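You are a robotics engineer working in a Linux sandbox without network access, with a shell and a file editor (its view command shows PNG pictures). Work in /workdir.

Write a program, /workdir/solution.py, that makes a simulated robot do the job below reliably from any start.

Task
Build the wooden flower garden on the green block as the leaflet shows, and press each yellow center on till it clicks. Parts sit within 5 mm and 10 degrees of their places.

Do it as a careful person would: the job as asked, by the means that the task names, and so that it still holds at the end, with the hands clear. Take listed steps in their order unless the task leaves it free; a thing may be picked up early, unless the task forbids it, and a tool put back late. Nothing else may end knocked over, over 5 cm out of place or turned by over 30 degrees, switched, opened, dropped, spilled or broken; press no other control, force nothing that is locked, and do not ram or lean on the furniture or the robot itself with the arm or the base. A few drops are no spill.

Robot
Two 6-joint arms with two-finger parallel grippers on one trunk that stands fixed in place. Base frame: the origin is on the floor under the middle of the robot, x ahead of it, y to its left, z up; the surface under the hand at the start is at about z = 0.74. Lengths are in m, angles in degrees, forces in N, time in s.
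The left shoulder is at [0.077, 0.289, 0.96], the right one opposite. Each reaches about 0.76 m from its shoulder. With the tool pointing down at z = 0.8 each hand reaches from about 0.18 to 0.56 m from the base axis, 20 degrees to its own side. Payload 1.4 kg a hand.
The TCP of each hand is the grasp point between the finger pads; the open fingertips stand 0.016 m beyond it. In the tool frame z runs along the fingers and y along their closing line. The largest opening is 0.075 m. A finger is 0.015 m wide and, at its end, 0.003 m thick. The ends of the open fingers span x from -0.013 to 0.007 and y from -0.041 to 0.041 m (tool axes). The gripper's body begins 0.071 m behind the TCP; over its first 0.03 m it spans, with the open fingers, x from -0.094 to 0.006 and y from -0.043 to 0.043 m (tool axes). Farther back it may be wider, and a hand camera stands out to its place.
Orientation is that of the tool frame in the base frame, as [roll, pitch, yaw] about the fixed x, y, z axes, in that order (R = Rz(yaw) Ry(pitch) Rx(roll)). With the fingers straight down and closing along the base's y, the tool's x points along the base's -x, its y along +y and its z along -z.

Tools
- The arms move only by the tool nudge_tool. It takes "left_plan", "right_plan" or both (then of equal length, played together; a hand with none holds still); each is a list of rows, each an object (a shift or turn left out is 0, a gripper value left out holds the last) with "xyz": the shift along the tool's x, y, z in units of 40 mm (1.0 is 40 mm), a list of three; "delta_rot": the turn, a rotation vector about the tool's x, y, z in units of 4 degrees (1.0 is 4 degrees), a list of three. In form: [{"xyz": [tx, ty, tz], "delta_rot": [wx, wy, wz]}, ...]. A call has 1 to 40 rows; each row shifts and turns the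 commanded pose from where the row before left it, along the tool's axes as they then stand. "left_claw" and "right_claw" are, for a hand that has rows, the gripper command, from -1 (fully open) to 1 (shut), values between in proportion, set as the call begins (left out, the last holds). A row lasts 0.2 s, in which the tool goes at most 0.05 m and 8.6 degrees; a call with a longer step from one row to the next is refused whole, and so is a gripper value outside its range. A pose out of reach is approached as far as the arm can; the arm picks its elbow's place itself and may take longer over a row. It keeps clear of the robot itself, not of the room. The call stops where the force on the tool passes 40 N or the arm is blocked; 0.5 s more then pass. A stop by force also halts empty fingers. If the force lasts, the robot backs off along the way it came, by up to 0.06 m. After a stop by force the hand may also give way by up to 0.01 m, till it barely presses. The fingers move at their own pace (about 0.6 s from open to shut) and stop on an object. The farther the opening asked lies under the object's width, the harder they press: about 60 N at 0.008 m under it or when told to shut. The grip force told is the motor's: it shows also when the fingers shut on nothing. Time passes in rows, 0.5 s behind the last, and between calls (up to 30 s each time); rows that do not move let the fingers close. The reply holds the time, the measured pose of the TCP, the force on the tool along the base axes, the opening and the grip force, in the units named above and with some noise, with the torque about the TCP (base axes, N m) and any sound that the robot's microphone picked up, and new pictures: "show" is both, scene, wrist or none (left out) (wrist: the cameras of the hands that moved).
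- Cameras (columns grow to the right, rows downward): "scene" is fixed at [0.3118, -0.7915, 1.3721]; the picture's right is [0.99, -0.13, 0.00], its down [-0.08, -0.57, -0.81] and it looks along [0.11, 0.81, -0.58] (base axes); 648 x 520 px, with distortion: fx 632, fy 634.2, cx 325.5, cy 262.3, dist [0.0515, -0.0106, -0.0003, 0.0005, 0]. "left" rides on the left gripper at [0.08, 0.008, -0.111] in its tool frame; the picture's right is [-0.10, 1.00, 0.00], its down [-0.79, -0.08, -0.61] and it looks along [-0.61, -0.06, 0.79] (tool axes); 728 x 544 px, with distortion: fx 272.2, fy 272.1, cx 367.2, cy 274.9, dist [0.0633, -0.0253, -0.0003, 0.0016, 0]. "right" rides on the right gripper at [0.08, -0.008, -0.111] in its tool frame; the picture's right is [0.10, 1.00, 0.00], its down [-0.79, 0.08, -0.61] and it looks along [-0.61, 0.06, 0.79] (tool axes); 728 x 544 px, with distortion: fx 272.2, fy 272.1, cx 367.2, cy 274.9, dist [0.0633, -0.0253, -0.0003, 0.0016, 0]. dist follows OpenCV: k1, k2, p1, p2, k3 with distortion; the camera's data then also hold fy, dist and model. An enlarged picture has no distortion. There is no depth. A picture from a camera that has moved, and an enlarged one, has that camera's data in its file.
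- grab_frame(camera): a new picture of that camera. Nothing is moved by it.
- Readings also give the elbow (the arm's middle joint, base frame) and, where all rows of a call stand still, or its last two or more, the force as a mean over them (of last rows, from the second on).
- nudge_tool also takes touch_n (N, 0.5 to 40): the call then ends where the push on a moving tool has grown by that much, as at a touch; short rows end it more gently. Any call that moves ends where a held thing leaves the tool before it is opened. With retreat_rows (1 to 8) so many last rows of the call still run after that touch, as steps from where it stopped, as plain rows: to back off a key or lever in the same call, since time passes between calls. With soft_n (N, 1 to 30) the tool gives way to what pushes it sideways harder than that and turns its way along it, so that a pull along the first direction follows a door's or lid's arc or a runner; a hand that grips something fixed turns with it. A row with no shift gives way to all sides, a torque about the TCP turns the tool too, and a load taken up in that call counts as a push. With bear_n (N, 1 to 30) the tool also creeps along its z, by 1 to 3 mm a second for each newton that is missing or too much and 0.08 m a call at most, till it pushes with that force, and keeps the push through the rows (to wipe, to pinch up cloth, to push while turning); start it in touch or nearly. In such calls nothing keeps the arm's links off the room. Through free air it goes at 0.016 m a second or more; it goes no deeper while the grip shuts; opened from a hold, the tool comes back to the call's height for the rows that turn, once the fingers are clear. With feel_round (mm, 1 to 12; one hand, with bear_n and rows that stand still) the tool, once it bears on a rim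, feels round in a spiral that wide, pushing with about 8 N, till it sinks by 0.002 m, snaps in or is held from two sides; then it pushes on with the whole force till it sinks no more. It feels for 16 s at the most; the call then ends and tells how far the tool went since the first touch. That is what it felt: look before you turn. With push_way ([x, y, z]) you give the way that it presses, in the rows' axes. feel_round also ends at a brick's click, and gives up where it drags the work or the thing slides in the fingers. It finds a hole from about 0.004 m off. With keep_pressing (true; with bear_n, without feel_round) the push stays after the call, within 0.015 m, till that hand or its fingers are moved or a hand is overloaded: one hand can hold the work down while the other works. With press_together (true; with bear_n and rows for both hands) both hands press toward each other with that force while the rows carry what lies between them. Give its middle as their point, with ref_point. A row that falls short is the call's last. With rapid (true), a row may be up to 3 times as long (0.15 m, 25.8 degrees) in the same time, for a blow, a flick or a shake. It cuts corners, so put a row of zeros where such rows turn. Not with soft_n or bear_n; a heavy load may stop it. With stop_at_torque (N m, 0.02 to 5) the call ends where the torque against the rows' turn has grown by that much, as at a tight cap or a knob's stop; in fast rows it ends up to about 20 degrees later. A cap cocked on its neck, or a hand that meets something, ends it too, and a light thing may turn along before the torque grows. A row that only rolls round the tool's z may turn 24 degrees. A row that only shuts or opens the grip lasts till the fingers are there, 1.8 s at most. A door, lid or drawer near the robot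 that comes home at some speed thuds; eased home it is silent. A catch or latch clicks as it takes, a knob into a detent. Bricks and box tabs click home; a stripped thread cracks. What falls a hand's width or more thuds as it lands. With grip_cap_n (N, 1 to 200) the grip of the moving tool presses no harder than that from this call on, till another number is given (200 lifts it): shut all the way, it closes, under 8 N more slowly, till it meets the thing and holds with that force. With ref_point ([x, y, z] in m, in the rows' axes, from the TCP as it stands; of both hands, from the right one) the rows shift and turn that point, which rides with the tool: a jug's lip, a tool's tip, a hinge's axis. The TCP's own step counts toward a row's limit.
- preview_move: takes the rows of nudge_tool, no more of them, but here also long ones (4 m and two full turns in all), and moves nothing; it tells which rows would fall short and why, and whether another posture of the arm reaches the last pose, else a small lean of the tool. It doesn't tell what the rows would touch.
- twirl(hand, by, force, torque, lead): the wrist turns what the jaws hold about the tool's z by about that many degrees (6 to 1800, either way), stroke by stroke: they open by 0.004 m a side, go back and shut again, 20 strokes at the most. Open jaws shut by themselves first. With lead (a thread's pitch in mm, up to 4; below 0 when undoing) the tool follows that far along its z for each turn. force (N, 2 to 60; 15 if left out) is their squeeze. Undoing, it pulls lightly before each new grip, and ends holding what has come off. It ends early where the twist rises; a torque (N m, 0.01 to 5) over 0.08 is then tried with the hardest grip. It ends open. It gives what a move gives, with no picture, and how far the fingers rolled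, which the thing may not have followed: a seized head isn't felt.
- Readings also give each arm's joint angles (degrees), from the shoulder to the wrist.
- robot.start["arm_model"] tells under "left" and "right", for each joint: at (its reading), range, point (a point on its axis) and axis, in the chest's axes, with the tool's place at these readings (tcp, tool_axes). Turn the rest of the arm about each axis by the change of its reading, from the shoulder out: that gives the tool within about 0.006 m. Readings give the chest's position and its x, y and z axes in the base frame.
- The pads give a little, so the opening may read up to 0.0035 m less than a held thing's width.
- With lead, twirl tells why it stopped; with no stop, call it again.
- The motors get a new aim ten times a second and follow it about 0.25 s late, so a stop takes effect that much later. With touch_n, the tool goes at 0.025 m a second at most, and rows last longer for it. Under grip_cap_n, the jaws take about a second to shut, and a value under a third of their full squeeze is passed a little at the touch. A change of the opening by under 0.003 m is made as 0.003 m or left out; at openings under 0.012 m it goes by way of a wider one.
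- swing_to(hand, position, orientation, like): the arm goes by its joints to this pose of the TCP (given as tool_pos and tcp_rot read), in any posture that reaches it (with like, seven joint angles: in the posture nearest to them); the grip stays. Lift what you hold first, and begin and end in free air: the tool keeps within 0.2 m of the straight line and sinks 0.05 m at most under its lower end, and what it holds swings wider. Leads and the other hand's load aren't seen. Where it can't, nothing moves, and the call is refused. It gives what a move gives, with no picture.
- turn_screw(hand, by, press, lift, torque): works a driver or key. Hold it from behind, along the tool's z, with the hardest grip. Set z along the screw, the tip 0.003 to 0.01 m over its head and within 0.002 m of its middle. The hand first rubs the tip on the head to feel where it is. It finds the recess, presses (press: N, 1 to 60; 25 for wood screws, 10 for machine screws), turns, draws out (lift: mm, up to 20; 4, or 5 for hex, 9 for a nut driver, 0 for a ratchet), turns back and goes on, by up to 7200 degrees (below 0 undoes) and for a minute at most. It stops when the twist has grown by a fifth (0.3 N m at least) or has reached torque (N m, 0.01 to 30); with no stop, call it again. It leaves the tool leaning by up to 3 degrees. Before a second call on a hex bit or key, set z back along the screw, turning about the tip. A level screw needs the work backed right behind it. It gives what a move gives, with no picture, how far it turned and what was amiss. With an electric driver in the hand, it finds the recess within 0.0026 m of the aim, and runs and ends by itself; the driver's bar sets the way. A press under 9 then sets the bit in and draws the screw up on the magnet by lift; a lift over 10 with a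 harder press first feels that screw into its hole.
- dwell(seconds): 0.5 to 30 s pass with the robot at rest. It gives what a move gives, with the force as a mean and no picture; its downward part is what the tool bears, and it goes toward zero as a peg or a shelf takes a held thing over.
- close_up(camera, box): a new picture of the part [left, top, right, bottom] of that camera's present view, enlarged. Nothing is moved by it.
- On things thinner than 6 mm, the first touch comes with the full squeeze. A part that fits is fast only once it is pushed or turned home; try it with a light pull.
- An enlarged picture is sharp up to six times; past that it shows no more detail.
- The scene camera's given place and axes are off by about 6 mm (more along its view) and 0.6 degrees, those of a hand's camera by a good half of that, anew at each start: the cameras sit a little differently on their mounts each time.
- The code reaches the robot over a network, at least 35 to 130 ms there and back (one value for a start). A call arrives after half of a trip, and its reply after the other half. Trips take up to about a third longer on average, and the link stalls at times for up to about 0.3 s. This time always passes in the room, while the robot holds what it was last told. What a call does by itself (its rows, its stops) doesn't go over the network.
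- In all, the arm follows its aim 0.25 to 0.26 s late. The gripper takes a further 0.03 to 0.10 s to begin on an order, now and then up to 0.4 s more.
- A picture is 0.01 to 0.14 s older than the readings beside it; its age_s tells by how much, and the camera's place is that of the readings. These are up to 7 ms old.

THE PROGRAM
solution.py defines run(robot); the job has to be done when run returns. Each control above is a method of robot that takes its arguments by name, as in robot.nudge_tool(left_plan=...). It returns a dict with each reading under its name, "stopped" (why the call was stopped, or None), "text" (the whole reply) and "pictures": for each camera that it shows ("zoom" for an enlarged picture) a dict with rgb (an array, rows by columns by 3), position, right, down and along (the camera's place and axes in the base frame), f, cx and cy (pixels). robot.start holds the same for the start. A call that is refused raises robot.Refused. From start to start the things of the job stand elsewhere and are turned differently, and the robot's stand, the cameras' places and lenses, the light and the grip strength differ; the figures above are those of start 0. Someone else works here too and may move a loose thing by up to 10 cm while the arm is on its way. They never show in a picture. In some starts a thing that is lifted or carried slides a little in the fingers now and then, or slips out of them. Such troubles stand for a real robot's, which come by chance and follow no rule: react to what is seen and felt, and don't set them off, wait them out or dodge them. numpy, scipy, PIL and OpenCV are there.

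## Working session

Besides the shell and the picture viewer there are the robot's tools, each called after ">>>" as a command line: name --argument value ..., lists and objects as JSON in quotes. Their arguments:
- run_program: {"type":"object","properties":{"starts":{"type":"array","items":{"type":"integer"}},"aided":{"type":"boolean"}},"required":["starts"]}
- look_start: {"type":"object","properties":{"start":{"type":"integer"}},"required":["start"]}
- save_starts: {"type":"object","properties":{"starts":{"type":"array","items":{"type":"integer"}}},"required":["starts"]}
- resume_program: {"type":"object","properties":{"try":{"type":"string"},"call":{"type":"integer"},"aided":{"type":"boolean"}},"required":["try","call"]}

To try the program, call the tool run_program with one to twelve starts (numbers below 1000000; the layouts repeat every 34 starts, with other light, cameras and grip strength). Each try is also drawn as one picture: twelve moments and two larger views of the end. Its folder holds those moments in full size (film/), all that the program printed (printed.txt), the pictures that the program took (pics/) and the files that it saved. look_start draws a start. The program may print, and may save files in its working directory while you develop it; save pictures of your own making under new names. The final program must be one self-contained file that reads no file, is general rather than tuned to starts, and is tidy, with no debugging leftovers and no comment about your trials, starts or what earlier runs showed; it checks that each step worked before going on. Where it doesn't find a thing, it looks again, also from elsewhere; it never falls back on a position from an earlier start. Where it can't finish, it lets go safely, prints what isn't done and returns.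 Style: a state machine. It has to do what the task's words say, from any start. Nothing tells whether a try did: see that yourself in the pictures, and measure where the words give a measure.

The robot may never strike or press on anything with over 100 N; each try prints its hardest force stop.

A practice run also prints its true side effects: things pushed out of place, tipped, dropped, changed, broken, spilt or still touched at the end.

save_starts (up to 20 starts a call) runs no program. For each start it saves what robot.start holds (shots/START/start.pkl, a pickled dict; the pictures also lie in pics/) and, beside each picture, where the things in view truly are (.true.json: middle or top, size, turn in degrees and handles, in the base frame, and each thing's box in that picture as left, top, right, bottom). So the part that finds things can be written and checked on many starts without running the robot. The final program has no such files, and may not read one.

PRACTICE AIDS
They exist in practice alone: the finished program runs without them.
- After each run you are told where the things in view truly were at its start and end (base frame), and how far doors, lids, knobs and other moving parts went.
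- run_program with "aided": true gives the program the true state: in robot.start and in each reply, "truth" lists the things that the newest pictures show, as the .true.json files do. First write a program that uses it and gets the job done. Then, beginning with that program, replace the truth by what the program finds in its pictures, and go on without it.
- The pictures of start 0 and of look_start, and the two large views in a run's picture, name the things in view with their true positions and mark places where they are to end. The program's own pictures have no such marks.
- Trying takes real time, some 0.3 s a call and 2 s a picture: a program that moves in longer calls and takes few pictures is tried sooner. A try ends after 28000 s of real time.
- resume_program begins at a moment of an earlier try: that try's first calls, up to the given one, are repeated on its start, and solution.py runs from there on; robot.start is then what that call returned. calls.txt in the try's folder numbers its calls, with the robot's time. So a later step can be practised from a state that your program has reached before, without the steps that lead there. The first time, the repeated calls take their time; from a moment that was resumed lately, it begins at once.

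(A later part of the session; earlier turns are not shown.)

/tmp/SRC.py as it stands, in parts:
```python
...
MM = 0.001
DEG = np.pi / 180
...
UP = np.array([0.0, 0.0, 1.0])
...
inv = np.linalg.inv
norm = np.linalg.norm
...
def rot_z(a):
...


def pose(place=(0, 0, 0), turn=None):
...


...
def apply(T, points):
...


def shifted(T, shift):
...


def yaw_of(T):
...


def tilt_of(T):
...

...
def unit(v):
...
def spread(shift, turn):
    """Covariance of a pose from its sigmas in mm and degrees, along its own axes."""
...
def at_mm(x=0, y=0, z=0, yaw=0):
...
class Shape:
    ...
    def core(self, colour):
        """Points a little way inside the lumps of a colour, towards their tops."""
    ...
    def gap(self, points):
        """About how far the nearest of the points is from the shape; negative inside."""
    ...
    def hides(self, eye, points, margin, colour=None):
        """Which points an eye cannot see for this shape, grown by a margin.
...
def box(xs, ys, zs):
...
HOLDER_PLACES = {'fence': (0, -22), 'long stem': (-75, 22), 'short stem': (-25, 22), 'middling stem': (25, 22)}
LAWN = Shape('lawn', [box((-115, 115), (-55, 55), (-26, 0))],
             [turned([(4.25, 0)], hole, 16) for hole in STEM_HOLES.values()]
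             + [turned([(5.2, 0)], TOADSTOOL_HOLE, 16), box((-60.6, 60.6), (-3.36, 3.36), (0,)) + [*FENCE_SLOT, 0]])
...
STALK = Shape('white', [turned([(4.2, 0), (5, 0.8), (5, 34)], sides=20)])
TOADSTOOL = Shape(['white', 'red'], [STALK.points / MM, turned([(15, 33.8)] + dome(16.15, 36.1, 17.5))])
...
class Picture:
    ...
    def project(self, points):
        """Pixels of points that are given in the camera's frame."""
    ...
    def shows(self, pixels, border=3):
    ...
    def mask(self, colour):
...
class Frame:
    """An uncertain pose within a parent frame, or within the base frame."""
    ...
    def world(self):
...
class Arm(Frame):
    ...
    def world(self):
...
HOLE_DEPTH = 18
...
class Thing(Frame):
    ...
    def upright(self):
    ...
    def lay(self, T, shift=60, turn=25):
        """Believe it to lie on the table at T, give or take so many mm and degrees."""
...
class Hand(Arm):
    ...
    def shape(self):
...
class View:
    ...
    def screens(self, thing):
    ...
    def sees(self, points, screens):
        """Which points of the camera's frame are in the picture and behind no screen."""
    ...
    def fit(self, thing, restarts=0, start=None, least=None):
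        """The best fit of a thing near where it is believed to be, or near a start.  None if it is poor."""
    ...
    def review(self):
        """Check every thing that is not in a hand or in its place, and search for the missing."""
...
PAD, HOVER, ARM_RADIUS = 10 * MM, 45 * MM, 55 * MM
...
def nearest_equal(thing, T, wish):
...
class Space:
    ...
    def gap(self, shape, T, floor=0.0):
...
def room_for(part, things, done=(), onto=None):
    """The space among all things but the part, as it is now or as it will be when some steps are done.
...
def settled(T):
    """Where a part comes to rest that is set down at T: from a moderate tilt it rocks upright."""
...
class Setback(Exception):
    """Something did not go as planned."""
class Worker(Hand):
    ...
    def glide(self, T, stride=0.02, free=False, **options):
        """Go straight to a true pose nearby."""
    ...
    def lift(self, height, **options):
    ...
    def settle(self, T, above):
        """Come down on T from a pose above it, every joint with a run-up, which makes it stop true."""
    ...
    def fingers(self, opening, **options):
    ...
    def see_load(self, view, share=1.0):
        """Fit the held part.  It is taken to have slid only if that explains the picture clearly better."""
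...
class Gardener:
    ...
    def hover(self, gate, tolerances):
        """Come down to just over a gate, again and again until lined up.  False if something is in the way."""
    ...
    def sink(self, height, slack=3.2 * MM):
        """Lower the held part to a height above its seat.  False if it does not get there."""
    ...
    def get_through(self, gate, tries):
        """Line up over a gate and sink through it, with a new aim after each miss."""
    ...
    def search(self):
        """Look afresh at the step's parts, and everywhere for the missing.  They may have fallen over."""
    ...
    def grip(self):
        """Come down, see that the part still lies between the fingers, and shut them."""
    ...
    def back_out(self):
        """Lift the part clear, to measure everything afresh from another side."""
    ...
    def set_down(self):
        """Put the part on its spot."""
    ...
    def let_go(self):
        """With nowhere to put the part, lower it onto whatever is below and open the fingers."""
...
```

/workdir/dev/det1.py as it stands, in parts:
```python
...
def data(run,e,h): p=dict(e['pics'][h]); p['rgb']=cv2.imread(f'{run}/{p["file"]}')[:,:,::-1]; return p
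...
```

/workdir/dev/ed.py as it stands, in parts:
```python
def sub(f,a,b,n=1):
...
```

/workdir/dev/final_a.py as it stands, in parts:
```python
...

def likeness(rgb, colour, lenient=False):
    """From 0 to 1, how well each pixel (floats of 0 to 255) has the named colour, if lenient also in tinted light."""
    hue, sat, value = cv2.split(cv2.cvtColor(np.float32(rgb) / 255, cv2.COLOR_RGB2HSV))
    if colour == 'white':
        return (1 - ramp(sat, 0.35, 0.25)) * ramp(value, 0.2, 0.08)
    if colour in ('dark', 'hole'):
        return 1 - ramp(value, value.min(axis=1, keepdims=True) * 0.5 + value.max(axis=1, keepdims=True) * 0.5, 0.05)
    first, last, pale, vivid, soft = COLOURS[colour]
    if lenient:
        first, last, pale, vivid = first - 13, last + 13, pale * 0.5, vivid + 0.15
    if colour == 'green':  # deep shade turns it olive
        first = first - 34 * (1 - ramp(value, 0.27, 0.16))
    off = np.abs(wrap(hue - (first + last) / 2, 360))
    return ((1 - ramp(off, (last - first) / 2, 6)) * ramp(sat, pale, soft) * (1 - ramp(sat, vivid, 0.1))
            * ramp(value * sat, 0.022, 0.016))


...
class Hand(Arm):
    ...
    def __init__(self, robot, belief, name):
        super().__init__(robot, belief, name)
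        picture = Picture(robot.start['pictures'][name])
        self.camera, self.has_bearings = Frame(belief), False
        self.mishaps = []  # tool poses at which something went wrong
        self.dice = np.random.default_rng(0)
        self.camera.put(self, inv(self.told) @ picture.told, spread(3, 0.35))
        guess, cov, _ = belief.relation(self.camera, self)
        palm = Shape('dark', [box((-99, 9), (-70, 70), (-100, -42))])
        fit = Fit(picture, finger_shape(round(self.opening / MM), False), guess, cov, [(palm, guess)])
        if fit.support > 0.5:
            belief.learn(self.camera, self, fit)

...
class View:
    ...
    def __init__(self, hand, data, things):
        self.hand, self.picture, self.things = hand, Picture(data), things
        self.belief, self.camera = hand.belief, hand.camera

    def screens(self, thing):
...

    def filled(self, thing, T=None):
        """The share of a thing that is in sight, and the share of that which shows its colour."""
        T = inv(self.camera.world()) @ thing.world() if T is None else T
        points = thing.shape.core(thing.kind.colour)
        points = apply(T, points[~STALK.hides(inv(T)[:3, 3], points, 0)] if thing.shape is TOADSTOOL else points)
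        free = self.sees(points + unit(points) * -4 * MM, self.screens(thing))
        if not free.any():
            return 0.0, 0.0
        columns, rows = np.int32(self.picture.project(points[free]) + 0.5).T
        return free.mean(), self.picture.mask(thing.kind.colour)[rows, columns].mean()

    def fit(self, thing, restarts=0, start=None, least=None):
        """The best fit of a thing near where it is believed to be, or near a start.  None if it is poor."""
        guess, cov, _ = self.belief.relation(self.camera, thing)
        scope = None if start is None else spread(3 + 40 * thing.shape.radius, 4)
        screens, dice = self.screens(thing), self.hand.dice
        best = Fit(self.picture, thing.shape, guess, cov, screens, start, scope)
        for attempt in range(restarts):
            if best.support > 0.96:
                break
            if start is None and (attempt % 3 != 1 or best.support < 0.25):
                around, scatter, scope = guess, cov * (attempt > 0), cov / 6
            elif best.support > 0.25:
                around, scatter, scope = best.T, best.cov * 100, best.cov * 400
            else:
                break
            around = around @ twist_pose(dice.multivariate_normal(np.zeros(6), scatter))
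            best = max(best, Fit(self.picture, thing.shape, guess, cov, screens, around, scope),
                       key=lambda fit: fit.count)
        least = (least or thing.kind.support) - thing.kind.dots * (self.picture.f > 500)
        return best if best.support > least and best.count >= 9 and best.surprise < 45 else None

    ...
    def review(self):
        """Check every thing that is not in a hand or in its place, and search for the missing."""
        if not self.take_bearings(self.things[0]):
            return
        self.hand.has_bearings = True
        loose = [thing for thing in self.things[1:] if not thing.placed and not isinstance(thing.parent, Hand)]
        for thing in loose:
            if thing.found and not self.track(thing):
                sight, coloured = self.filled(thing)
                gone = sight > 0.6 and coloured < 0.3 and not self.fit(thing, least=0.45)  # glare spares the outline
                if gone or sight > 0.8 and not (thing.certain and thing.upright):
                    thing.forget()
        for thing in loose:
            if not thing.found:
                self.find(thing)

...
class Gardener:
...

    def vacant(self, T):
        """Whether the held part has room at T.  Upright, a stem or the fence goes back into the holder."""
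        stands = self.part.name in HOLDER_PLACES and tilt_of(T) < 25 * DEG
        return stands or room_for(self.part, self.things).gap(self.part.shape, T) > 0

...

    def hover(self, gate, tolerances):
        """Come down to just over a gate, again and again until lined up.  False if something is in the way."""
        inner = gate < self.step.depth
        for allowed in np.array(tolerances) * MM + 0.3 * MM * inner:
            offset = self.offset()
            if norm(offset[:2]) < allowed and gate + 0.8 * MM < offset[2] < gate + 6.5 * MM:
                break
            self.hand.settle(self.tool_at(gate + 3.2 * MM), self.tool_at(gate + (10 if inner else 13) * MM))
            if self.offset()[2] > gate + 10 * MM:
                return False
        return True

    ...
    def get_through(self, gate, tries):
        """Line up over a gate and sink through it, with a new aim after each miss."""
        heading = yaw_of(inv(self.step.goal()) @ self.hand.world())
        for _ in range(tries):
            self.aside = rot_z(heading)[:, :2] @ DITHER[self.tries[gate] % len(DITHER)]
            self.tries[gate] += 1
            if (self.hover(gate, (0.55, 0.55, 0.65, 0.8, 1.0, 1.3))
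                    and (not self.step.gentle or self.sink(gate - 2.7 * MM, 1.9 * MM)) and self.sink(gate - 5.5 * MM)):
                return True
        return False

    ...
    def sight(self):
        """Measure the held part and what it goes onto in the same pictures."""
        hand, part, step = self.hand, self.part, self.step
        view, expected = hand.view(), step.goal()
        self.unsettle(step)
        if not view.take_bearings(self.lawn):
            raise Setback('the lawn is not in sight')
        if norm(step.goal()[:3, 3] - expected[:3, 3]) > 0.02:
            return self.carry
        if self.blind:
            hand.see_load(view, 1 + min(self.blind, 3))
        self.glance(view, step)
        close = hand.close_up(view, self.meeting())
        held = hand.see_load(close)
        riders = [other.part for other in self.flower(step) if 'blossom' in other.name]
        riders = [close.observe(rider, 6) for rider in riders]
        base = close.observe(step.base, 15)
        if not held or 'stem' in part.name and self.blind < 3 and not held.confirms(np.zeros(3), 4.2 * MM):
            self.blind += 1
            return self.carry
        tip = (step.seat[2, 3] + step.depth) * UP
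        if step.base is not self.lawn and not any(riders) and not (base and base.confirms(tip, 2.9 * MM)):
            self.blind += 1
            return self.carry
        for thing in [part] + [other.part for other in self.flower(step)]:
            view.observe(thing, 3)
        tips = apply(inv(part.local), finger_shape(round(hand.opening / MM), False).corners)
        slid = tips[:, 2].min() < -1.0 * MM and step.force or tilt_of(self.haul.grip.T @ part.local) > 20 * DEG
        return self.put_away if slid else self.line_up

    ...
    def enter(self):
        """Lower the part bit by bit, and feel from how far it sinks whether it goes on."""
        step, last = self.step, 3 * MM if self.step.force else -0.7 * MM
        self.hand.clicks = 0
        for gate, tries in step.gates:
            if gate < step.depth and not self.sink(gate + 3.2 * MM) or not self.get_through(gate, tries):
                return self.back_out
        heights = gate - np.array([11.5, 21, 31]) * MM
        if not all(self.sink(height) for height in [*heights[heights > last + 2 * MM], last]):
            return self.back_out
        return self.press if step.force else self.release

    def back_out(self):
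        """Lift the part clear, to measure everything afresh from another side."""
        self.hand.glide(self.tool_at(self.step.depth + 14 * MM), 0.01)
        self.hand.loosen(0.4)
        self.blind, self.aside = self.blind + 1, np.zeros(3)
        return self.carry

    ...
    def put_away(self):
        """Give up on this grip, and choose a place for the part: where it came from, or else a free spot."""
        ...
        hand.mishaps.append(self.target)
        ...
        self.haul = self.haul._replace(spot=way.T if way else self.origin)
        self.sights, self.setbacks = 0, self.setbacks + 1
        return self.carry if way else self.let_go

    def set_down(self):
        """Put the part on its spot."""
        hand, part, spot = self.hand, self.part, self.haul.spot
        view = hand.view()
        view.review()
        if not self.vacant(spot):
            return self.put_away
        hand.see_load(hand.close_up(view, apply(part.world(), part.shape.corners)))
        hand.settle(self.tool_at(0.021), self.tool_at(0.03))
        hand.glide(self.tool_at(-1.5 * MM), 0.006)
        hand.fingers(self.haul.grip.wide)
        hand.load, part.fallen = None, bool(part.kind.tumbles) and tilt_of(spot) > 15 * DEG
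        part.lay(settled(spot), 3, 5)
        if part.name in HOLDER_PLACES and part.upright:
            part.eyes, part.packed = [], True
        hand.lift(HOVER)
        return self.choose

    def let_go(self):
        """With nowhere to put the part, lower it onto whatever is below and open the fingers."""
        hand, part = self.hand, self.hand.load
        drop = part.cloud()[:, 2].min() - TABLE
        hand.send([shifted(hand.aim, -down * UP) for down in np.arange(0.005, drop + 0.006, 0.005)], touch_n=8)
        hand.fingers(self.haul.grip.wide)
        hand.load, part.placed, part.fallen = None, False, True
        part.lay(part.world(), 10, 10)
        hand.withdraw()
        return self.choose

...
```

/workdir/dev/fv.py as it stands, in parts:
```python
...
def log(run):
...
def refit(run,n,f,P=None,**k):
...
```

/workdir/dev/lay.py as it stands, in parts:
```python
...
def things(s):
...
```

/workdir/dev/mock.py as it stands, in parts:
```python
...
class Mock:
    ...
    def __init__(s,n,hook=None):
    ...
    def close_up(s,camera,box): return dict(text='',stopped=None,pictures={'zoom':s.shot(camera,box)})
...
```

```bash
cd /workdir; export OMP_NUM_THREADS=1; rm -f dev/t1.png; cat dev/fv.py; sed -n 40,100p src/c_vision.py; python3 dev/fv.py "042_start233:149:middling stem" "042_start233:151:middling stem"
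```

```text
# python3 dev/fv.py [-w WIDTH] RUN:N[:name] ...  redo logged fits with the current code and draw them
from devlib import *
_L={}
def log(run):
    if run not in _L: _L[run]=pickle.load(open(f'/workdir/runs/{run}/log.pkl','rb'))
    return _L[run]
def scr(f): return [(KINDS[n].shape if isinstance(n,str) else finger_shape(n,True),T) for n,T in f['screens']]
def refit(run,n,f,P=None,**k):
    P=P or pic('/workdir/runs/'+run,log(run)[n]); return Fit(P,KINDS[f['name']].shape,f['guess'],f['prior'],scr(f),**k)
if __name__=='__main__':
    A=sys.argv[1:]; W=480
    if A[0]=='-w': W=int(A[1]); A=A[2:]
    ims=[]
    for a in A:
        run,n,*nm=a.split(':'); n=int(n); e=log(run)[n]; P=pic('/workdir/runs/'+run,e)
        fs=[f for f in e['extra'].get('fits',[]) if not nm or nm[0] in f['name']]; fs=list({f['name']:f for f in fs}.values())
        F=[refit(run,n,f,P,start=f['T'] if np.trace(f['prior'][:3,:3])>4e-4 else None) for f in fs]
        for f,x in zip(fs,F): print(a,f['name'],'sup %.2f n%d'%(x.support,x.count),vec(inv(x.guess)@x.T))
        crop=(0,0,P.width,P.height)
        if nm and fs and P.f<300:
            px=P.project(apply(F[0].T,KINDS[fs[0]['name']].shape.points)); c=(px.max(0)+px.min(0))/2; r=max(np.ptp(px,axis=0).max()*.6,30); c=np.clip(c,[r*4/3,r],[P.width-r*4/3,P.height-r]); crop=(c[0]-r*4/3,c[1]-r,c[0]+r*4/3,c[1]+r)
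        k=max(1,round(W/(crop[2]-crop[0])))
        ims.append(cv2.resize(draw(P,fits=F,scale=k,crop=crop),(W,W*3//4),interpolation=cv2.INTER_AREA))
    c=min(len(ims),max(1,1460//W)); ims+=[ims[0]*0]*(-len(ims)%c)
    cv2.imwrite('/workdir/dev/t1.png',np.vstack([np.hstack(ims[i:i+c]) for i in range(0,len(ims),c)]))


class Picture:
    def __init__(self, data):
        self.rgb = np.float32(data['rgb'])
        self.height, self.width = self.rgb.shape[:2]
        self.f = data['f']
        self.K = np.array([[self.f, 0, data['cx'] - 0.5], [0, data.get('fy', self.f), data['cy'] - 0.5], [0, 0, 1.0]])
        self.dist = np.array(data.get('dist', np.zeros(5)), float)
        u, _, v = np.linalg.svd(np.array([data['right'], data['down'], data['along']], float).T)
        self.told = pose(data['position'], u @ v)
        self.masks = {}

    def project(self, points):
        """Pixels of points that are given in the camera's frame."""
        depth = np.maximum(points[..., 2], 1e-3)
        x, y = points[..., 0] / depth, points[..., 1] / depth
        r = np.minimum(x * x + y * y, 3.2)
        k1, k2, p1, p2, k3 = self.dist
        gain = 1 + r * (k1 + r * (k2 + r * k3))
        return np.stack([self.K[0, 0] * (x * gain + 2 * p1 * x * y + p2 * (r + 2 * x * x)) + self.K[0, 2],
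                         self.K[1, 1] * (y * gain + p1 * (r + 2 * y * y) + 2 * p2 * x * y) + self.K[1, 2]], -1)

    def rays(self, pixels):
        flat = cv2.undistortPointsIter(np.asarray(pixels, float).reshape(-1, 1, 2), self.K, self.dist,
                                       None, None, (3, 25, 1e-6))[:, 0]
        return unit(np.c_[flat, np.ones(len(flat))])

    def shows(self, pixels, border=3):
        return ((pixels > border).all(-1) & (pixels[..., 0] < self.width - 1 - border)
                & (pixels[..., 1] < self.height - 1 - border))

    def mask(self, colour):
        if colour not in self.masks:
            self.masks[colour] = likeness(cv2.GaussianBlur(self.rgb, (0, 0), 0.7), colour) > 0.5
        return self.masks[colour]

    def edges(self, pixels, normals, reach, colour, crease):
        """Offsets along the normals at which the colour ends, or just changes at a crease; else nan."""
        step, depth = 0.5, int(min(7 + self.f / 150, 18))
        end = np.ceil(reach.max() + depth * step + 1)
        ticks = np.arange(-end, end + 0.1, step)
        grid = np.float32(pixels[:, None] + normals[:, None] * ticks[None, :, None])
        along = np.float32(normals[:, None, ::-1] * [1, -1])
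        cuts = sum(cv2.remap(self.rgb, grid + along * k, None, cv2.INTER_LINEAR, borderMode=cv2.BORDER_REPLICATE)
                   for k in (-1, 0, 1)) / 3
        light, change = cuts.sum(2) + 10, colour == 'ridge'
        brightening = np.roll(light, -5, 1) / np.roll(light, 5, 1)
        for lenient in (False, True)[:(colour != 'ridge') + (colour in COLOURS)]:
            like = likeness(cuts, colour, lenient)
            inside = np.max([np.roll(like, k, 1) for k in range(3, depth + 1)], 0)
            outside = np.mean([np.roll(like, -k, 1) for k in range(4, 8)], 0)
            if colour == 'green':  # the lawn behind a green part is much the lighter
                outside *= 1 - ramp(brightening, 1.35, 0.3)
            if colour == 'lawn' and lenient:  # it tints its own shadow
                outside *= ramp(brightening, 0.5, 0.2)
            step_down = inside - outside * np.where(crease, 0.2, 0.5 if colour == 'white' else 1)[:, None]
            change = np.maximum(change, step_down * (0.6 if lenient else 1))
        slope = norm(gaussian_filter1d(cuts, 1.6, axis=1, order=1), axis=2)
        peak = (slope >= np.roll(slope, 1, 1)) & (slope > np.roll(slope, -1, 1))
        valid = peak & (change > 0.3) & (slope > 1.0) & (np.abs(ticks) <= reach[:, None]) & self.shows(grid, 2)
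042_start233:149:middling stem middling stem sup 0.57 n66 [ 0.34 -0.05  0.04 -0.05 -0.18 -0.00]
042_start233:151:middling stem middling stem sup 1.00 n147 [-0.02  0.05 -0.12  0.02 -0.16 -0.05]
```

View /workdir/dev/t1.png

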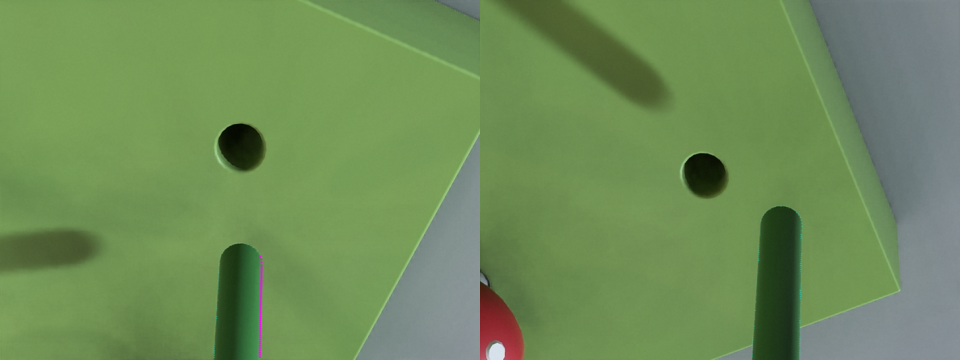

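```bash
cd /workdir; export OMP_NUM_THREADS=1; cat > dev/t.py <<'EOF'
from devlib import *
for f,y in(('runs/042_start233/i149_right.png',450),('runs/041_start233/pics/170_zoom.png',450)):
    f=glob.glob(f.replace('_right','_*'))[0]
    im=cv2.imread(f)[:,:,::-1]; row=np.float32(im[y-2:y+3].mean(0))[None]
    h,s,v=cv2.split(cv2.cvtColor(row/255,cv2.COLOR_RGB2HSV)); k=np.where(h[0]>105)[0]; 
    print(f)
    for x in list(range(k[0]-12,k[0]+8,3))+list(range(k[-1]-18,k[-1]+12,3)): print(x,row[0,x].round(),'h %.0f s %.2f v %.2f'%(h[0,x],s[0,x],v[0,x]))
# lawn hue statistics over all runs
hs=[]
for r in sorted(glob.glob('runs/0[34]*_start*')):
    fs=sorted(glob.glob(r+'/pics/*_right.png'))[1:30:4]
    H=[];G=[]
    for f in fs:
        im=cv2.cvtColor(np.float32(cv2.imread(f)[::3,::3,::-1])/255,cv2.COLOR_RGB2HSV); m=(im[...,1]>.3)&(im[...,2]>.3)
        H+=list(im[...,0][m&(im[...,0]>60)&(im[...,0]<108)]); G+=list(im[...,0][m&(im[...,0]>108)&(im[...,0]<160)])
    if H and G: hs.append((np.median(H),np.percentile(H,90),np.median(G),r[5:]))
for h in sorted(hs)[:4]+sorted(hs)[-10:]: print('%.0f %.0f %.0f %s'%h)
print(len(hs))
EOF
python3 dev/t.py; ls dev/*.py | tr '\n' ' '
```

```text
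runs/042_start233/i149_zoom.png
326 [ 114.00  148.00   82.00] h 91 s 0.45 v 0.58
329 [ 100.00  134.00   75.00] h 94 s 0.44 v 0.52
332 [ 51.00  82.00  38.00] h 103 s 0.53 v 0.32
335 [ 43.00  74.00  32.00] h 104 s 0.56 v 0.29
338 [ 39.00  70.00  30.00] h 106 s 0.58 v 0.28
341 [ 36.00  66.00  27.00] h 106 s 0.59 v 0.26
344 [ 34.00  62.00  25.00] h 106 s 0.60 v 0.24
709 [ 137.00  147.00  148.00] h 185 s 0.08 v 0.58
712 [ 137.00  148.00  150.00] h 191 s 0.09 v 0.59
715 [ 139.00  150.00  152.00] h 189 s 0.08 v 0.59
718 [ 138.00  150.00  151.00] h 188 s 0.08 v 0.59
721 [ 139.00  149.00  151.00] h 191 s 0.08 v 0.59
724 [ 137.00  148.00  150.00] h 191 s 0.09 v 0.59
727 [ 137.00  148.00  150.00] h 190 s 0.09 v 0.59
dev/amb.py dev/amb2.py dev/at.py dev/bl.py dev/cal7.py dev/cf.py dev/cg.py dev/ck.py dev/col.py dev/det0.py dev/det1.py dev/devlib.py dev/dr.py dev/drop.py dev/dx.py dev/e1.py dev/e10.py dev/e2.py dev/e3.py dev/e4.py dev/e5.py dev/e6.py dev/e7.py dev/e8.py dev/e9.py dev/ed.py dev/en.py dev/exp_base.py dev/final_a.py dev/fit7.py dev/ft.py dev/fv.py dev/ho.py dev/hs1.py dev/ih.py dev/judge.py dev/kin.py dev/lagd.py dev/lagf.py dev/lagg.py dev/lagh.py dev/lay.py dev/lean.py dev/lean2.py dev/lf.py dev/lg.py dev/mock.py dev/mont.py dev/ms.py dev/nf.py dev/np.py dev/np2.py dev/opt.py dev/ov.py dev/ov2.py dev/pa.py dev/pa2.py dev/pb.py dev/pb10.py dev/pb2.py dev/pb3.py dev/pb4.py dev/pb5.py dev/pb6.py dev/pb7.py dev/pb8.py dev/pb9.py dev/pl1.py dev/pl2.py dev/pl3.py dev/pl4.py dev/pl5.py dev/pr.py dev/pr2.py dev/q1.py dev/q2.py dev/q3.py dev/q4.py dev/q5.py dev/rg.py dev/rs.py dev/sf.py dev/sh.py dev/shapefit.py dev/sl.py dev/sm.py dev/t.py dev/tf.py dev/th.py dev/tile.py dev/trace.py dev/tru.py dev/tt.py dev/tx.py dev/van.py dev/vis0.py dev/why.py dev/wz.py dev/x.py dev/xlib.py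 dev/yw.py Traceback (most recent call last):
  File "/workdir/dev/t.py", line 7, in <module>
    for x in list(range(k[0]-12,k[0]+8,3))+list(range(k[-1]-18,k[-1]+12,3)): print(x,row[0,x].round(),'h %.0f s %.2f v %.2f'%(h[0,x],s[0,x],v[0,x]))
                                                                                     ~~~^^^^^
IndexError: index 730 is out of bounds for axis 1 with size 728
```

```bash
cd /workdir; export OMP_NUM_THREADS=1; sed -i 's/k=np.where(h\[0\]>105)\[0\]/k=np.where((h[0]>105)\&(s[0]>.3))[0]/' dev/t.py; python3 dev/t.py; cat dev/rg.py | head -40
```

```text
runs/042_start233/i149_zoom.png
326 [ 114.00  148.00   82.00] h 91 s 0.45 v 0.58
329 [ 100.00  134.00   75.00] h 94 s 0.44 v 0.52
332 [ 51.00  82.00  38.00] h 103 s 0.53 v 0.32
335 [ 43.00  74.00  32.00] h 104 s 0.56 v 0.29
338 [ 39.00  70.00  30.00] h 106 s 0.58 v 0.28
341 [ 36.00  66.00  27.00] h 106 s 0.59 v 0.26
344 [ 34.00  62.00  25.00] h 106 s 0.60 v 0.24
377 [  50.00  107.00   56.00] h 127 s 0.54 v 0.42
380 [  53.00  111.00   59.00] h 126 s 0.53 v 0.44
383 [  55.00  118.00   63.00] h 128 s 0.53 v 0.46
386 [  60.00  126.00   69.00] h 128 s 0.52 v 0.49
389 [  68.00  137.00   76.00] h 127 s 0.50 v 0.54
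392 [  73.00  141.00   79.00] h 125 s 0.49 v 0.55
395 [  91.00  148.00   85.00] h 114 s 0.42 v 0.58
398 [ 114.00  149.00   84.00] h 93 s 0.43 v 0.59
401 [ 116.00  151.00   86.00] h 93 s 0.43 v 0.59
404 [ 115.00  151.00   85.00] h 92 s 0.43 v 0.59
runs/041_start233/pics/170_zoom.png
403 [ 112.00  145.00   82.00] h 92 s 0.43 v 0.57
406 [ 112.00  145.00   83.00] h 92 s 0.43 v 0.57
409 [  74.00  106.00   54.00] h 97 s 0.49 v 0.42
412 [ 47.00  77.00  35.00] h 103 s 0.55 v 0.30
415 [ 40.00  69.00  30.00] h 105 s 0.56 v 0.27
418 [ 36.00  64.00  28.00] h 106 s 0.57 v 0.25
421 [ 33.00  61.00  27.00] h 109 s 0.56 v 0.24
460 [  54.00  113.00   62.00] h 129 s 0.52 v 0.44
463 [  56.00  119.00   66.00] h 129 s 0.53 v 0.47
466 [  60.00  125.00   70.00] h 129 s 0.52 v 0.49
469 [  64.00  130.00   74.00] h 130 s 0.51 v 0.51
472 [  67.00  136.00   79.00] h 130 s 0.50 v 0.53
475 [  77.00  144.00   88.00] h 130 s 0.46 v 0.57
478 [ 105.00  152.00   93.00] h 108 s 0.39 v 0.60
481 [ 114.00  149.00   87.00] h 93 s 0.42 v 0.58
484 [ 114.00  148.00   86.00] h 93 s 0.42 v 0.58
487 [ 113.00  149.00   86.00] h 94 s 0.42 v 0.58
66 77 117 032_start31
69 79 117 040_start226
69 74 115 041_start229
70 81 114 041_start234
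84 93 126 032_start33
85 93 120 032_start2
85 93 121 030_start2
85 90 123 039_start114
86 93 125 031_start2
87 92 124 039_start107
87 92 123 038_start107
88 94 129 034_start33
92 98 129 041_start233
92 98 128 042_start233
53
# regression of logged fits: python3 dev/rg.py OUT RUN... ; compare: python3 dev/rg.py -c A B
from fv import *
if sys.argv[1]=='-c':
    A,B=(pickle.load(open('/tmp/'+x,'rb')) for x in sys.argv[2:4]); G=collections.defaultdict(list)
    for k in A:
        (s0,T0,c0,ok0),(s1,T1,c1,ok1)=A[k],B[k]; d=pose_twist(inv(T0)@T1); G[k[2].split()[-1] if 'bloss' not in k[2] else k[2],k[3]].append((s0,s1,ok0,ok1,norm(d[:3])/MM if ok0 and ok1 else 0,k))
    for g,v in sorted(G.items()):
        a=np.array([x[:5] for x in v],float); print(g,len(v),'sup %.2f->%.2f ok %d->%d shift90 %.2f max %.1f'%(*a[:,:2].mean(0),*a[:,2:4].sum(0),np.percentile(a[:,4],90),a[:,4].max()),[x[5][0][-2:]+':%d'%x[5][1] for x in v if x[4]>1.2 or x[2]>x[3]][:5])
else:
    R={}
    for run in sys.argv[2:]:
        for n,e in enumerate(log(run)):
            fs={f['name']:f for f in e['extra'].get('fits',[]) if np.trace(f['prior'][:3,:3])<4e-4}
            if not fs: continue
            P=pic('/workdir/runs/'+run,e)
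            for nm,f in fs.items():
                F=max((refit(run,n,f,P),refit(run,n,f,P,start=f['T'],scope=spread(.5,.5))),key=lambda F:F.count)
                if F.expected>=12: R[run,n,nm,P.f>300]=(F.support,F.T,F.cov,F.support>KINDS[nm].support and F.count>=9)
    pickle.dump(R,open('/tmp/'+sys.argv[1],'wb'))
```

```bash
cd /workdir; export OMP_NUM_THREADS=1; cat dev/ed.py; grep -n "def core" -A14 src/b_shapes.py; grep -n "HOLDER" src/b_shapes.py; python3 - <<'EOF'
import glob,re,collections,numpy as np
S=collections.defaultdict(list)
for f in glob.glob('runs/03[4-9]*/trace.txt')+glob.glob('runs/042*/trace.txt'):
    last=None;part=None;state=None
    for l in open(f):
        if l.startswith('APPROACH'): part=re.sub(r'.* t\d+ (.*) (right|left).*\n',r'\1',l).split()[-1]
        if l[0].isupper():
            if l.startswith('RELEASE') and state=='ENTER' and last is not None: S[part].append(last)
            state=l.split()[0]
        m=re.search(r'off \[(.*?)\]',l)
        if m: last=np.array(m[1].split(),float)
for k,v in S.items():
    v=np.array(v); print(k,len(v),'lat',np.percentile(np.hypot(v[:,0],v[:,1]),[50,90,100]).round(1),'z',np.percentile(v[:,2],[0,50,90,100]).round(1))
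EOF
```

```text
def sub(f,a,b,n=1):
    s=open(f).read(); assert s.count(a)>=1,(f,a); open(f,'w').write(s.replace(a,b) if n==0 else s.replace(a,b,n))
def cut(f,a,b,new):
    s=open(f).read(); i=s.index(a); j=s.index(b,i) if b else len(s); open(f,'w').write(s[:i]+new+s[j:])
A,B,C,D,E,F,G,H,I,J=['/workdir/src/'+n+'.py' for n in 'a_geometry b_shapes c_vision d_belief e_arm f_things g_sight h_plan i_crew j_machine'.split()]
37:    def core(self, colour):
38-        """Points a little way inside the lumps of a colour, towards their tops."""
39-        lumps = [self.points[lump] for lump, own in zip(self.lumps, self.colours) if own == colour]
40-        dice = np.random.default_rng(0)
41-        return np.vstack([dice.dirichlet(np.full(len(lump), 2.5 / len(lump)), 120 // len(lumps)) @ lump * 0.85
42-                          + lump.mean(0) * 0.15 for lump in lumps])
43-
44-    def gap(self, points):
45-        """About how far the nearest of the points is from the shape; negative inside."""
46-        points = points[norm(points - self.middle, axis=1) < self.radius + 0.04]
47-        if not len(points):
48-            return 0.04
49-        return np.maximum.reduceat(self.faces[:, :3] @ points.T + self.faces[:, 3:], self.firsts).min()
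50-
51-    def hides(self, eye, points, margin, colour=None):
140:HOLDER_PLACES = {'fence': (0, -22), 'long stem': (-75, 22), 'short stem': (-25, 22), 'middling stem': (25, 22)}
147:HOLDER = Shape('wood', [box((-100, 100), (-40, 40), (-24, 0))], [turned([(5.4, 0)], (75, 22), 16)])
fence 24 lat [0.5 0.8 1.1] z [0.3 0.7 1.2 1.5]
toadstool 24 lat [0.5 0.7 1. ] z [-1.  -0.   0.8  1.4]
stem 69 lat [0.4 0.8 1.3] z [-0.6  0.2  0.7  2.1]
leaf 69 lat [0.8 1.6 2.3] z [-1.4 -0.2  0.5  1.2]
blossom 69 lat [1.  2.3 4. ] z [-0.9  0.   0.4  1.5]
```

```bash
cd /workdir; export OMP_NUM_THREADS=1; cp -r src dev/src_a; cat > /tmp/e.py <<'EOF'
from dev.ed import *
# colour cast
sub(C,'''def likeness(rgb, colour, lenient=False):''','''def hsv(rgb):
    return cv2.split(cv2.cvtColor(np.float32(rgb) / 255, cv2.COLOR_RGB2HSV))


def likeness(rgb, colour, lenient=False):''')
sub(C,'''    hue, sat, value = cv2.split(cv2.cvtColor(np.float32(rgb) / 255, cv2.COLOR_RGB2HSV))
    if colour == 'white':''','''    hue, sat, value = hsv(rgb)
    if colour == 'white':''')
sub(C,'''    def __init__(self, data):
        self.rgb = np.float32(data['rgb'])
''','''    def __init__(self, data, warming=0.0):
        self.rgb = np.float32(data['rgb'] * (1 + warming * np.array([1, 0, -1])))
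''')
sub(C,'''}


SOFT =''','''}
LAWN_HUES = (72, 82)  # a camera that shows the lawn otherwise has a colour cast

SOFT =''')
sub(G,'''        self.camera, self.has_bearings = Frame(belief), False
''','''        self.camera, self.has_bearings, self.warming = Frame(belief), False, 0.0
''')
sub(G,'''        self.hand, self.picture, self.things = hand, Picture(data), things
        self.belief, self.camera = hand.belief, hand.camera
''','''        self.hand, self.picture, self.things = hand, Picture(data, hand.warming), things
        self.belief, self.camera = hand.belief, hand.camera
        self.lenience = 0.0  # how much more of an outline than usual may be missing
''')
cut(G,'''    def filled(self, thing, T=None):''','''    def fit(self''','''    def samples(self, thing, T=None):
        """The share of a thing that is in sight, and the rows and columns of some pixels on that share."""
        T = inv(self.camera.world()) @ thing.world() if T is None else T
        points = thing.shape.core(thing.kind.colour)
        points = apply(T, points[~STALK.hides(inv(T)[:3, 3], points, 0)] if thing.shape is TOADSTOOL else points)
        free = self.sees(points + unit(points) * -4 * MM, self.screens(thing))
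        return free.mean(), tuple(np.int32(self.picture.project(points[free]) + 0.5).T[::-1])

    def filled(self, thing, T=None):
        """The share of a thing that is in sight, and the share of that which shows its colour."""
        sight, pixels = self.samples(thing, T)
        return sight, self.picture.mask(thing.kind.colour)[pixels].mean() if sight else 0.0

    def balance(self, lawn):
        """Work against the camera's colour cast, so that the lawn's green stays apart from the stems'."""
        sight, pixels = self.samples(lawn)
        if sight > 0.3:
            hue = np.median(hsv(self.picture.rgb[pixels][None])[0])
            self.hand.warming += 0.004 * np.clip(hue - np.clip(hue, *LAWN_HUES), -8, 8)

''')
sub(G,'''        least = (least or thing.kind.support) - thing.kind.dots * (self.picture.f > 500)
''','''        least = (least or thing.kind.support) - thing.kind.dots * (self.picture.f > 500) - self.lenience
''')
sub(G,'''        self.hand.has_bearings = True
''','''        self.hand.has_bearings = True
        self.balance(self.things[0])
''')
# the machine
cut(J,'''    def vacant(self, T):''','''    def hover(self''','''    def stands(self, T):
        """Whether T is the held part's place in the holder, where alone a stem or the fence stands upright."""
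        return self.part.name in HOLDER_PLACES and tilt_of(T) < 25 * DEG

    def vacant(self, T):
        return self.stands(T) or room_for(self.part, self.things).gap(self.part.shape, T) > 0

    def goal(self):
        return self.step.goal() if self.haul.spot is None else self.haul.spot

    def tool_at(self, up):
        """Where the tool has to be for the held part to be so far above its goal."""
        way = self.goal()[:3, 2] if self.haul.spot is None else UP
        return shifted(self.goal() @ pose(self.aside, rot_z(self.turn)), up * way) @ inv(self.part.local)

    def offset(self):
        """Where the held part's foot is from the seat that it is aimed at, along the seat's axes."""
        return apply(inv(self.goal()), self.part.world()[:3, 3]) - self.aside

    def meeting(self, view):
        """A close-up of the held part's foot and the mouth that it goes to.  Each failed look makes it more lenient."""
        foot = self.part.shape.points[self.part.shape.points[:, 2] < 0.02]
        mouth = box((-9, 9), (-9, 9), (-20 * (self.step.base is not self.lawn), 0)) * MM + self.step.depth * UP
        close = self.hand.close_up(view, np.vstack([apply(self.part.world(), foot), apply(self.goal(), mouth)]))
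        close.lenience = np.clip(0.05 * (self.blind - 2), 0, 0.2)
        return close

    def seen_below(self, height):
        """Whether the held part is seen to be down.  A miss may lever it round in the fingers and let the hand sink."""
        hand, part = self.hand, self.part
        close = hand.close_up(hand.view(), apply(part.world(), part.shape.corners))
        if hand.see_load(close):
            return self.offset()[2] < height and norm(self.offset()[:2]) < 7 * MM
        sight, coloured = close.filled(part)
        return sight < 0.2 or coloured > 0.75 - 0.03 * self.blind

''')
sub(J,'''        heading = yaw_of(inv(self.step.goal()) @ self.hand.world())''','''        heading = yaw_of(inv(self.goal()) @ self.hand.world())''')
sub(J,'hand.close_up(view, self.meeting())','self.meeting(view)',0)
cut(J,'''        for gate, tries in step.gates:''','''    def back_out(self):''','''        for gate, tries in step.gates:
            over = gate == step.depth or self.seen_below(step.depth - 1.3 * MM) and self.sink(gate + 3.2 * MM)
            if not (over and self.get_through(gate, tries)):
                return self.back_out
        heights = gate - np.array([11.5, 21, 31]) * MM
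        if not all(self.sink(height) for height in [*heights[heights > last + 2 * MM], last]):
            return self.back_out
        return self.press if step.force else self.release if self.seen_below(7 * MM) else self.back_out

''')
sub(J,'''        self.sights, self.setbacks = 0, self.setbacks + 1
''','''        self.sights, self.aside, self.setbacks = 0, np.zeros(3), self.setbacks + 1
''')
cut(J,'''    def set_down(self):''','''    def let_go(self):''','''    def set_down(self):
        """Put the part on its spot, or feel it back into the holder."""
        hand, part, spot = self.hand, self.part, self.haul.spot
        view = hand.view()
        view.review()
        if not self.vacant(spot):
            return self.put_away
        hand.see_load(hand.close_up(view, apply(part.world(), part.shape.corners)))
        if self.stands(spot):
            seat = nearest_equal(part, self.holder.world() @ at_mm(*HOLDER_PLACES[part.name], -HOLE_DEPTH), spot)
            self.haul = self.haul._replace(spot=seat)
            if norm(seat[:3, 3] - spot[:3, 3]) > 0.01:
                return self.carry
            if not self.get_through(HOLE_DEPTH * MM, 4):
                raise Setback(f'the {part.name} does not go back into the holder')
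        else:
            hand.settle(self.tool_at(0.021), self.tool_at(0.03))
        hand.glide(self.tool_at(-1.5 * MM), 0.006)
        hand.fingers(self.haul.grip.wide)
        hand.load, part.fallen = None, bool(part.kind.tumbles) and tilt_of(spot) > 15 * DEG
        part.lay(settled(spot), 3, 5)
        if self.stands(spot):
            part.eyes, part.packed = [], True
        hand.lift(HOVER)
        return self.choose

''')
EOF
python3 /tmp/e.py 2>&1 || PYTHONPATH=. python3 /tmp/e.py; awk 'length>120{print FILENAME": "FNR}' src/*.py; cat dev/drop.py; cat dev/mock.py | head -60
```

```text
# dev only: lets a part fall during the carry, to practise the recovery
PLANS={0:{'toadstool':.3,'pink blossom':.5},2:{'long stem':.3,'leaf':.4},5:{'short stem':.5,'center':.85},6:{'middling stem':.8,'red blossom':.85},7:{'leaf':.85,'purple blossom':.3},9:{'center':.4,'toadstool':.8}}
DROPS={}
_send2=Arm.send
def send2(self,aims,still=0,**o):
    g=G[0]
    if g and g.now=='carry' and self.load and self.load.name in DROPS and len(aims)>4:
        k=max(1,int(len(aims)*DROPS.pop(self.load.name))); say('    DROP',self.load.name)
        _send2(self,aims[:k]); _send2(self,[],3,**self.claw(FULL_OPENING)); _send2(self,[],4,**self.claw(0)); self.aim,self.adrift=self.told,True
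        return False
    return _send2(self,aims,still,**o)
Arm.send=send2
_run2=run
def run(robot):
    lawn=[t for t in robot.start.get('truth',[]) if t['name']=='lawn block']
    for s,c in LAWNS.items():
        if lawn and abs(np.array(lawn[0]['centre'][:2])-c).max()<.002: DROPS.update(PLANS.get(s,{}))
    say('    drops',DROPS); _run2(robot)
LAWNS= {0: [0.384, -0.113], 1: [0.247, -0.252], 2: [0.339, -0.107], 3: [0.312, -0.093], 4: [0.32, -0.136], 5: [0.421, -0.092], 6: [0.324, -0.187], 7: [0.41, -0.141], 8: [0.395, -0.106], 9: [0.33, -0.175], 10: [0.388, -0.031], 11: [0.303, -0.12], 12: [0.401, -0.123], 13: [0.313, -0.243], 14: [0.39, -0.232], 15: [0.288, -0.194], 16: [0.43, -0.193], 17: [0.338, -0.1], 18: [0.463, -0.16], 19: [0.306, -0.164], 20: [0.42, -0.24], 21: [0.287, -0.169], 22: [0.238, -0.236], 23: [0.442, -0.235], 24: [0.255, -0.162], 25: [0.248, -0.202], 26: [0.404, -0.153], 27: [0.33, -0.257], 28: [0.342, -0.078], 29: [0.43, -0.125], 30: [0.307, -0.077], 31: [0.282, -0.101], 32: [0.345, -0.172], 33: [0.314, -0.039]}
PLANS={0:{'toadstool':.3,'pink blossom':.4},2:{'long stem':.4,'leaf':.3},6:{'middling stem':.8,'red blossom':.6},31:{'short stem':.35,'center':.3},32:{'long stem':.3,'purple blossom':.5},33:{'middling stem':.4,'leaf':.5}}
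# crude offline robot (no physics) to shake out programming errors: python3 dev/mock.py START [event...]
from devlib import *
from lay import things
import runpy,shutil
TN={'fence':'picket fence','lawn':'lawn block','holder':'stem block','toadstool':'wooden toadstool','leaf':'leaf pair','center':'flower center'}
RGB=dict(purple=(130,60,180),pink=(240,120,170),red=(200,35,35),wood=(205,150,90),yellow=(230,190,30),lawn=(140,180,80),green=(35,110,45),white=(235,232,225),dark=(35,35,35))
@functools.lru_cache(None)
def dense(sh): return (np.random.default_rng(0).dirichlet([.7]*3,60)@np.vstack([h.points[h.simplices] for h in sh.hulls])).reshape(-1,3)
class Refused(Exception): pass
class Mock:
    Refused=Refused
    def __init__(s,n,hook=None):
        st=pickle.load(open(f'/workdir/shots/{n}/start.pkl','rb')); TR=things(n); s.t=0; s.hook=hook; s.n=0
        s.T={h:rp(st,h) for h in('left','right')}; s.op={h:.075 for h in s.T}; s.held={h:None for h in s.T}; s.M={h:inv(s.T[h])@Picture(st['pictures'][h]).told for h in s.T}; s.th=[]
        for nm in NAMES:
            x=[x for x in TR if x['name']==TN.get(nm,nm)][0]; TR.remove(x); s.th.append([nm,pose([*x['centre'][:2],x['foot_top_z'][nm in('lawn','holder')]],rot_z(x['yaw']*DEG))])
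        s.start=s.reply(['left','right'])
    def shot(s,h,box=None):
        C=s.T[h]@s.M[h]; f,cx,cy=272.,364.,272.
        if box: k=728/(box[2]-box[0]); f,cx,cy=f*k,(cx-box[0])*k,(cy-box[1])*k
        im=np.full((1088,1456,3),150,np.uint8); B=inv(C); polys=[]
        for sh,T,rank in [(KINDS[n].shape,T,n in('lawn','holder')) for n,T in s.th]+[(finger_shape(round(s.op[h]/MM),False),s.T[h],0)]:
            p=apply(B@T,sh.points)
            if p[:,2].min()<.004: continue
            px=np.int32(np.clip((p[:,:2]/p[:,2:]*f+[cx,cy]+.25)*2*16,-3e5,3e5)); d=norm(p,axis=1)
            for l,c in zip(sh.lumps,sh.colours): polys.append((rank*9+d[l].mean()-.02*(c=='yellow'),cv2.convexHull(px[l]),np.array(RGB[c])*(.75 if sh.rims else 1)))
            for l in sh.tops: polys.append((rank*8+d.min()-.001,cv2.convexHull(px[l]),np.array(RGB[sh.colours[0]])))
            for l in sh.rims: polys.append((rank*7+d.min()-.002,cv2.convexHull(px[l]),np.array(RGB[sh.colours[0]])*.2))
        for _,p,c in sorted(polys,key=lambda x:-x[0]): cv2.fillConvexPoly(im,p,tuple(map(float,c)),8,4)
        return dict(rgb=cv2.resize(im,(728,544),interpolation=cv2.INTER_AREA),position=C[:3,3],right=C[:3,0],down=C[:3,1],along=C[:3,2],f=f,cx=cx+.5,cy=cy+.5)
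    def reply(s,show=(),text=''):
        s.__dict__.setdefault('held',{}); r=dict(time=s.t,stopped=None,text=text,pictures={h:s.shot(h) for h in show})
        for h,T in s.T.items():
            r.update({h+'_tool_pos':T[:3,3].tolist(),h+'_tcp_rot':Rotation.from_matrix(T[:3,:3]).as_euler('xyz',degrees=True).tolist(),h+'_opening':s.op[h],h+'_finger_force':60*(s.held[h] is not None),h+'_ft_force':[0,0,0]})
        return r
    def swing_to(s,hand,position,orientation,like): s.aim[hand]=s.T[hand]; return s.reply()
    def grab_frame(s,camera): return dict(text='',stopped=None,pictures={camera:s.shot(camera)})
    def close_up(s,camera,box): return dict(text='',stopped=None,pictures={'zoom':s.shot(camera,box)})
    def nudge_tool(s,show=None,**k):
        h='left' if 'left_plan' in k else 'right'; side=1 if h=='right' else -1; text=''; s.n+=1
        if not hasattr(s,'aim'): s.aim=dict(s.T); s.q={g:inverse(s.T[g],1 if g=='right' else -1) for g in s.T}
        assert 1<=len(k[h+'_plan'])<=40
        if s.hook: s.hook(s,h)
        if h+'_claw' in k:
            c=k[h+'_claw']; assert -1<=c<=1; s.op[h]=(1-c)/2*.075; s.held[h]=None
            for t in s.th[2:]:
                p=apply(inv(s.T[h])@t[1],dense(KINDS[t[0]].shape)); p=p[(np.abs(p[:,0])<.006)&(np.abs(p[:,2]-.008)<.008)&(np.abs(p[:,1])<.0375)]
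                if len(p) and c>.9: s.op[h]=min((w[2]*MM for w in KINDS[t[0]].holds),key=lambda w:abs(w-np.ptp(p[:,1])))-.001; s.held[h]=(t,shifted(inv(s.T[h])@t[1],[0,-(p[:,1].max()+p[:,1].min())/2,0])); break
        for row in k[h+'_plan']:
            x=np.r_[np.array(row['xyz'])*.04,np.array(row['delta_rot'])*4*DEG]; assert norm(x[:3])<=.05 and norm(x[3:])<=8.6*DEG,x
            s.aim[h]=s.aim[h]@twist_pose(x); c=inverse(s.aim[h],side); s.t+=.2
            if c is None: text='out of reach'; s.aim[h]=s.T[h]; break
            q=np.clip(s.q[h],c-FRICTION_LAG[1],c-FRICTION_LAG[0]); T=forward(q,side)
            if s.held[h]:
                t,L=s.held[h]; W=T@L; floor=TABLE-(KINDS[t[0]].shape.points@W[2,:3]).min()
                for n,o in s.th:
                    if o is t[1]: continue
                    d=apply(inv(o),W[:3,3])
                    if n=='lawn' and abs(d[0])<.11 and abs(d[1])<.05: floor=max(floor,.748)
                    if 'stem' in n and norm(d[:2])<.02 and t[0][-4:] in('leaf','ssom','nter'): floor=max(floor,o[2,3]+(STEM_HEIGHTS[n[:-5]]-{'leaf':60,'ssom':18,'nter':9}[t[0][-4:]])*MM)
```

```bash
cd /workdir; export OMP_NUM_THREADS=1; cat > dev/wb.py <<'EOF'
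from fv import *
def P_(run,e,w):
    p=dict(next(iter(e['pics'].values()))); p['rgb']=cv2.imread(f'/workdir/runs/{run}/{p["file"]}')[:,:,::-1]; return Picture(p,w)
for run in sys.argv[1:]:
    W={'left':0.,'right':0.}; H={'left':[],'right':[]}; S=collections.defaultdict(list); cam='right'
    for n,e in enumerate(log(run)):
        if e['pics'] and n: cam=e['kw'].get('camera') or next(iter(e['pics']))
        fs={f['name']:f for f in e['extra'].get('fits',[]) if np.trace(f['prior'][:3,:3])<4e-4}
        if not fs or not n: continue
        A,B=P_(run,e,0),P_(run,e,W[cam])
        if 'lawn' in fs and fs['lawn']['ok'] and A.f<300:
            px=B.project(apply(fs['lawn']['T'],LAWN.core('lawn'))); px=px[B.shows(px)]
            if len(px)>60:
                h=np.median(hsv(B.rgb[tuple(np.int32(px+.5).T[::-1])][None])[0]); H[cam].append(h); W[cam]+=0.004*np.clip(h-np.clip(h,*LAWN_HUES),-8,8)
        for nm,f in fs.items():
            r=[max((refit(run,n,f,P),refit(run,n,f,P,start=f['T'],scope=spread(.5,.5))),key=lambda F:F.count) for P in (A,B)]
            if r[0].expected>=12: S[nm.split()[-1] if 'bloss' not in nm else nm[:3]].append([r[0].support,r[1].support,r[0].support>.68,r[1].support>.68])
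    print(run,{k:round(v,3) for k,v in W.items()},'hues',np.round(H['right'][:4]),np.percentile(H['right'],[5,50,95]).round())
    print('   ',' | '.join('%s %.2f>%.2f %d>%d/%d'%(k,*np.mean(v,0)[:2],*np.sum(v,0)[2:],len(v)) for k,v in S.items()))
EOF
nproc; for r in 042_start233 034_start33 039_start107 032_start31; do (python3 dev/wb.py $r > /tmp/wb_$r.txt 2>&1 &) ; done; sleep 100; while pgrep -f wb.py >/dev/null; do sleep 5; done; cat /tmp/wb_*.txt
```

```text
1
032_start31 {'left': np.float32(-0.021), 'right': np.float32(-0.075)} hues [ 66.00  68.00  70.00  72.00] [ 69.00  74.00  75.00]
    lawn 0.97>0.97 82>82/82 | fence 0.93>0.94 8>8/8 | toadstool 0.87>0.88 11>11/11 | stem 0.53>0.54 20>20/36
034_start33 {'left': np.float32(-0.006), 'right': np.float32(0.0)} hues [ 74.00  75.00] [ 74.00  75.00  75.00]
    lawn 0.91>0.91 16>16/16 | stem 0.90>0.90 17>17/18 | leaf 0.94>0.95 21>21/21 | pur 0.90>0.90 9>9/9 | center 0.87>0.87 21>21/22 | red 0.99>0.99 4>4/4 | pin 0.91>0.91 8>8/8 | toadstool 0.74>0.75 2>2/4 | fence 0.93>0.93 4>4/4
039_start107 {'left': np.float32(0.047), 'right': np.float32(0.038)} hues [ 87.00  84.00  83.00  83.00] [ 77.00  80.00  83.00]
    lawn 0.98>0.98 96>96/96 | fence 0.95>0.95 10>10/10 | toadstool 0.92>0.92 10>10/10 | stem 0.91>0.92 92>91/95 | leaf 0.94>0.94 73>74/75 | pin 0.96>0.96 15>15/15 | red 0.98>0.98 31>31/31 | pur 0.97>0.97 21>21/21 | center 0.93>0.93 44>44/44
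042_start233 {'left': np.float32(0.059), 'right': np.float32(0.169)} hues [ 91.00  86.00  84.00  82.00] [ 71.00  82.00  90.00]
    lawn 0.98>0.98 120>120/120 | fence 0.96>0.92 10>10/10 | toadstool 0.89>0.88 9>9/10 | stem 0.86>0.93 105>120/122 | leaf 0.97>0.97 79>79/79 | pin 0.97>0.97 17>17/17 | red 0.96>0.96 49>49/50 | pur 0.97>0.90 19>17/19 | center 0.92>0.91 51>50/54
```

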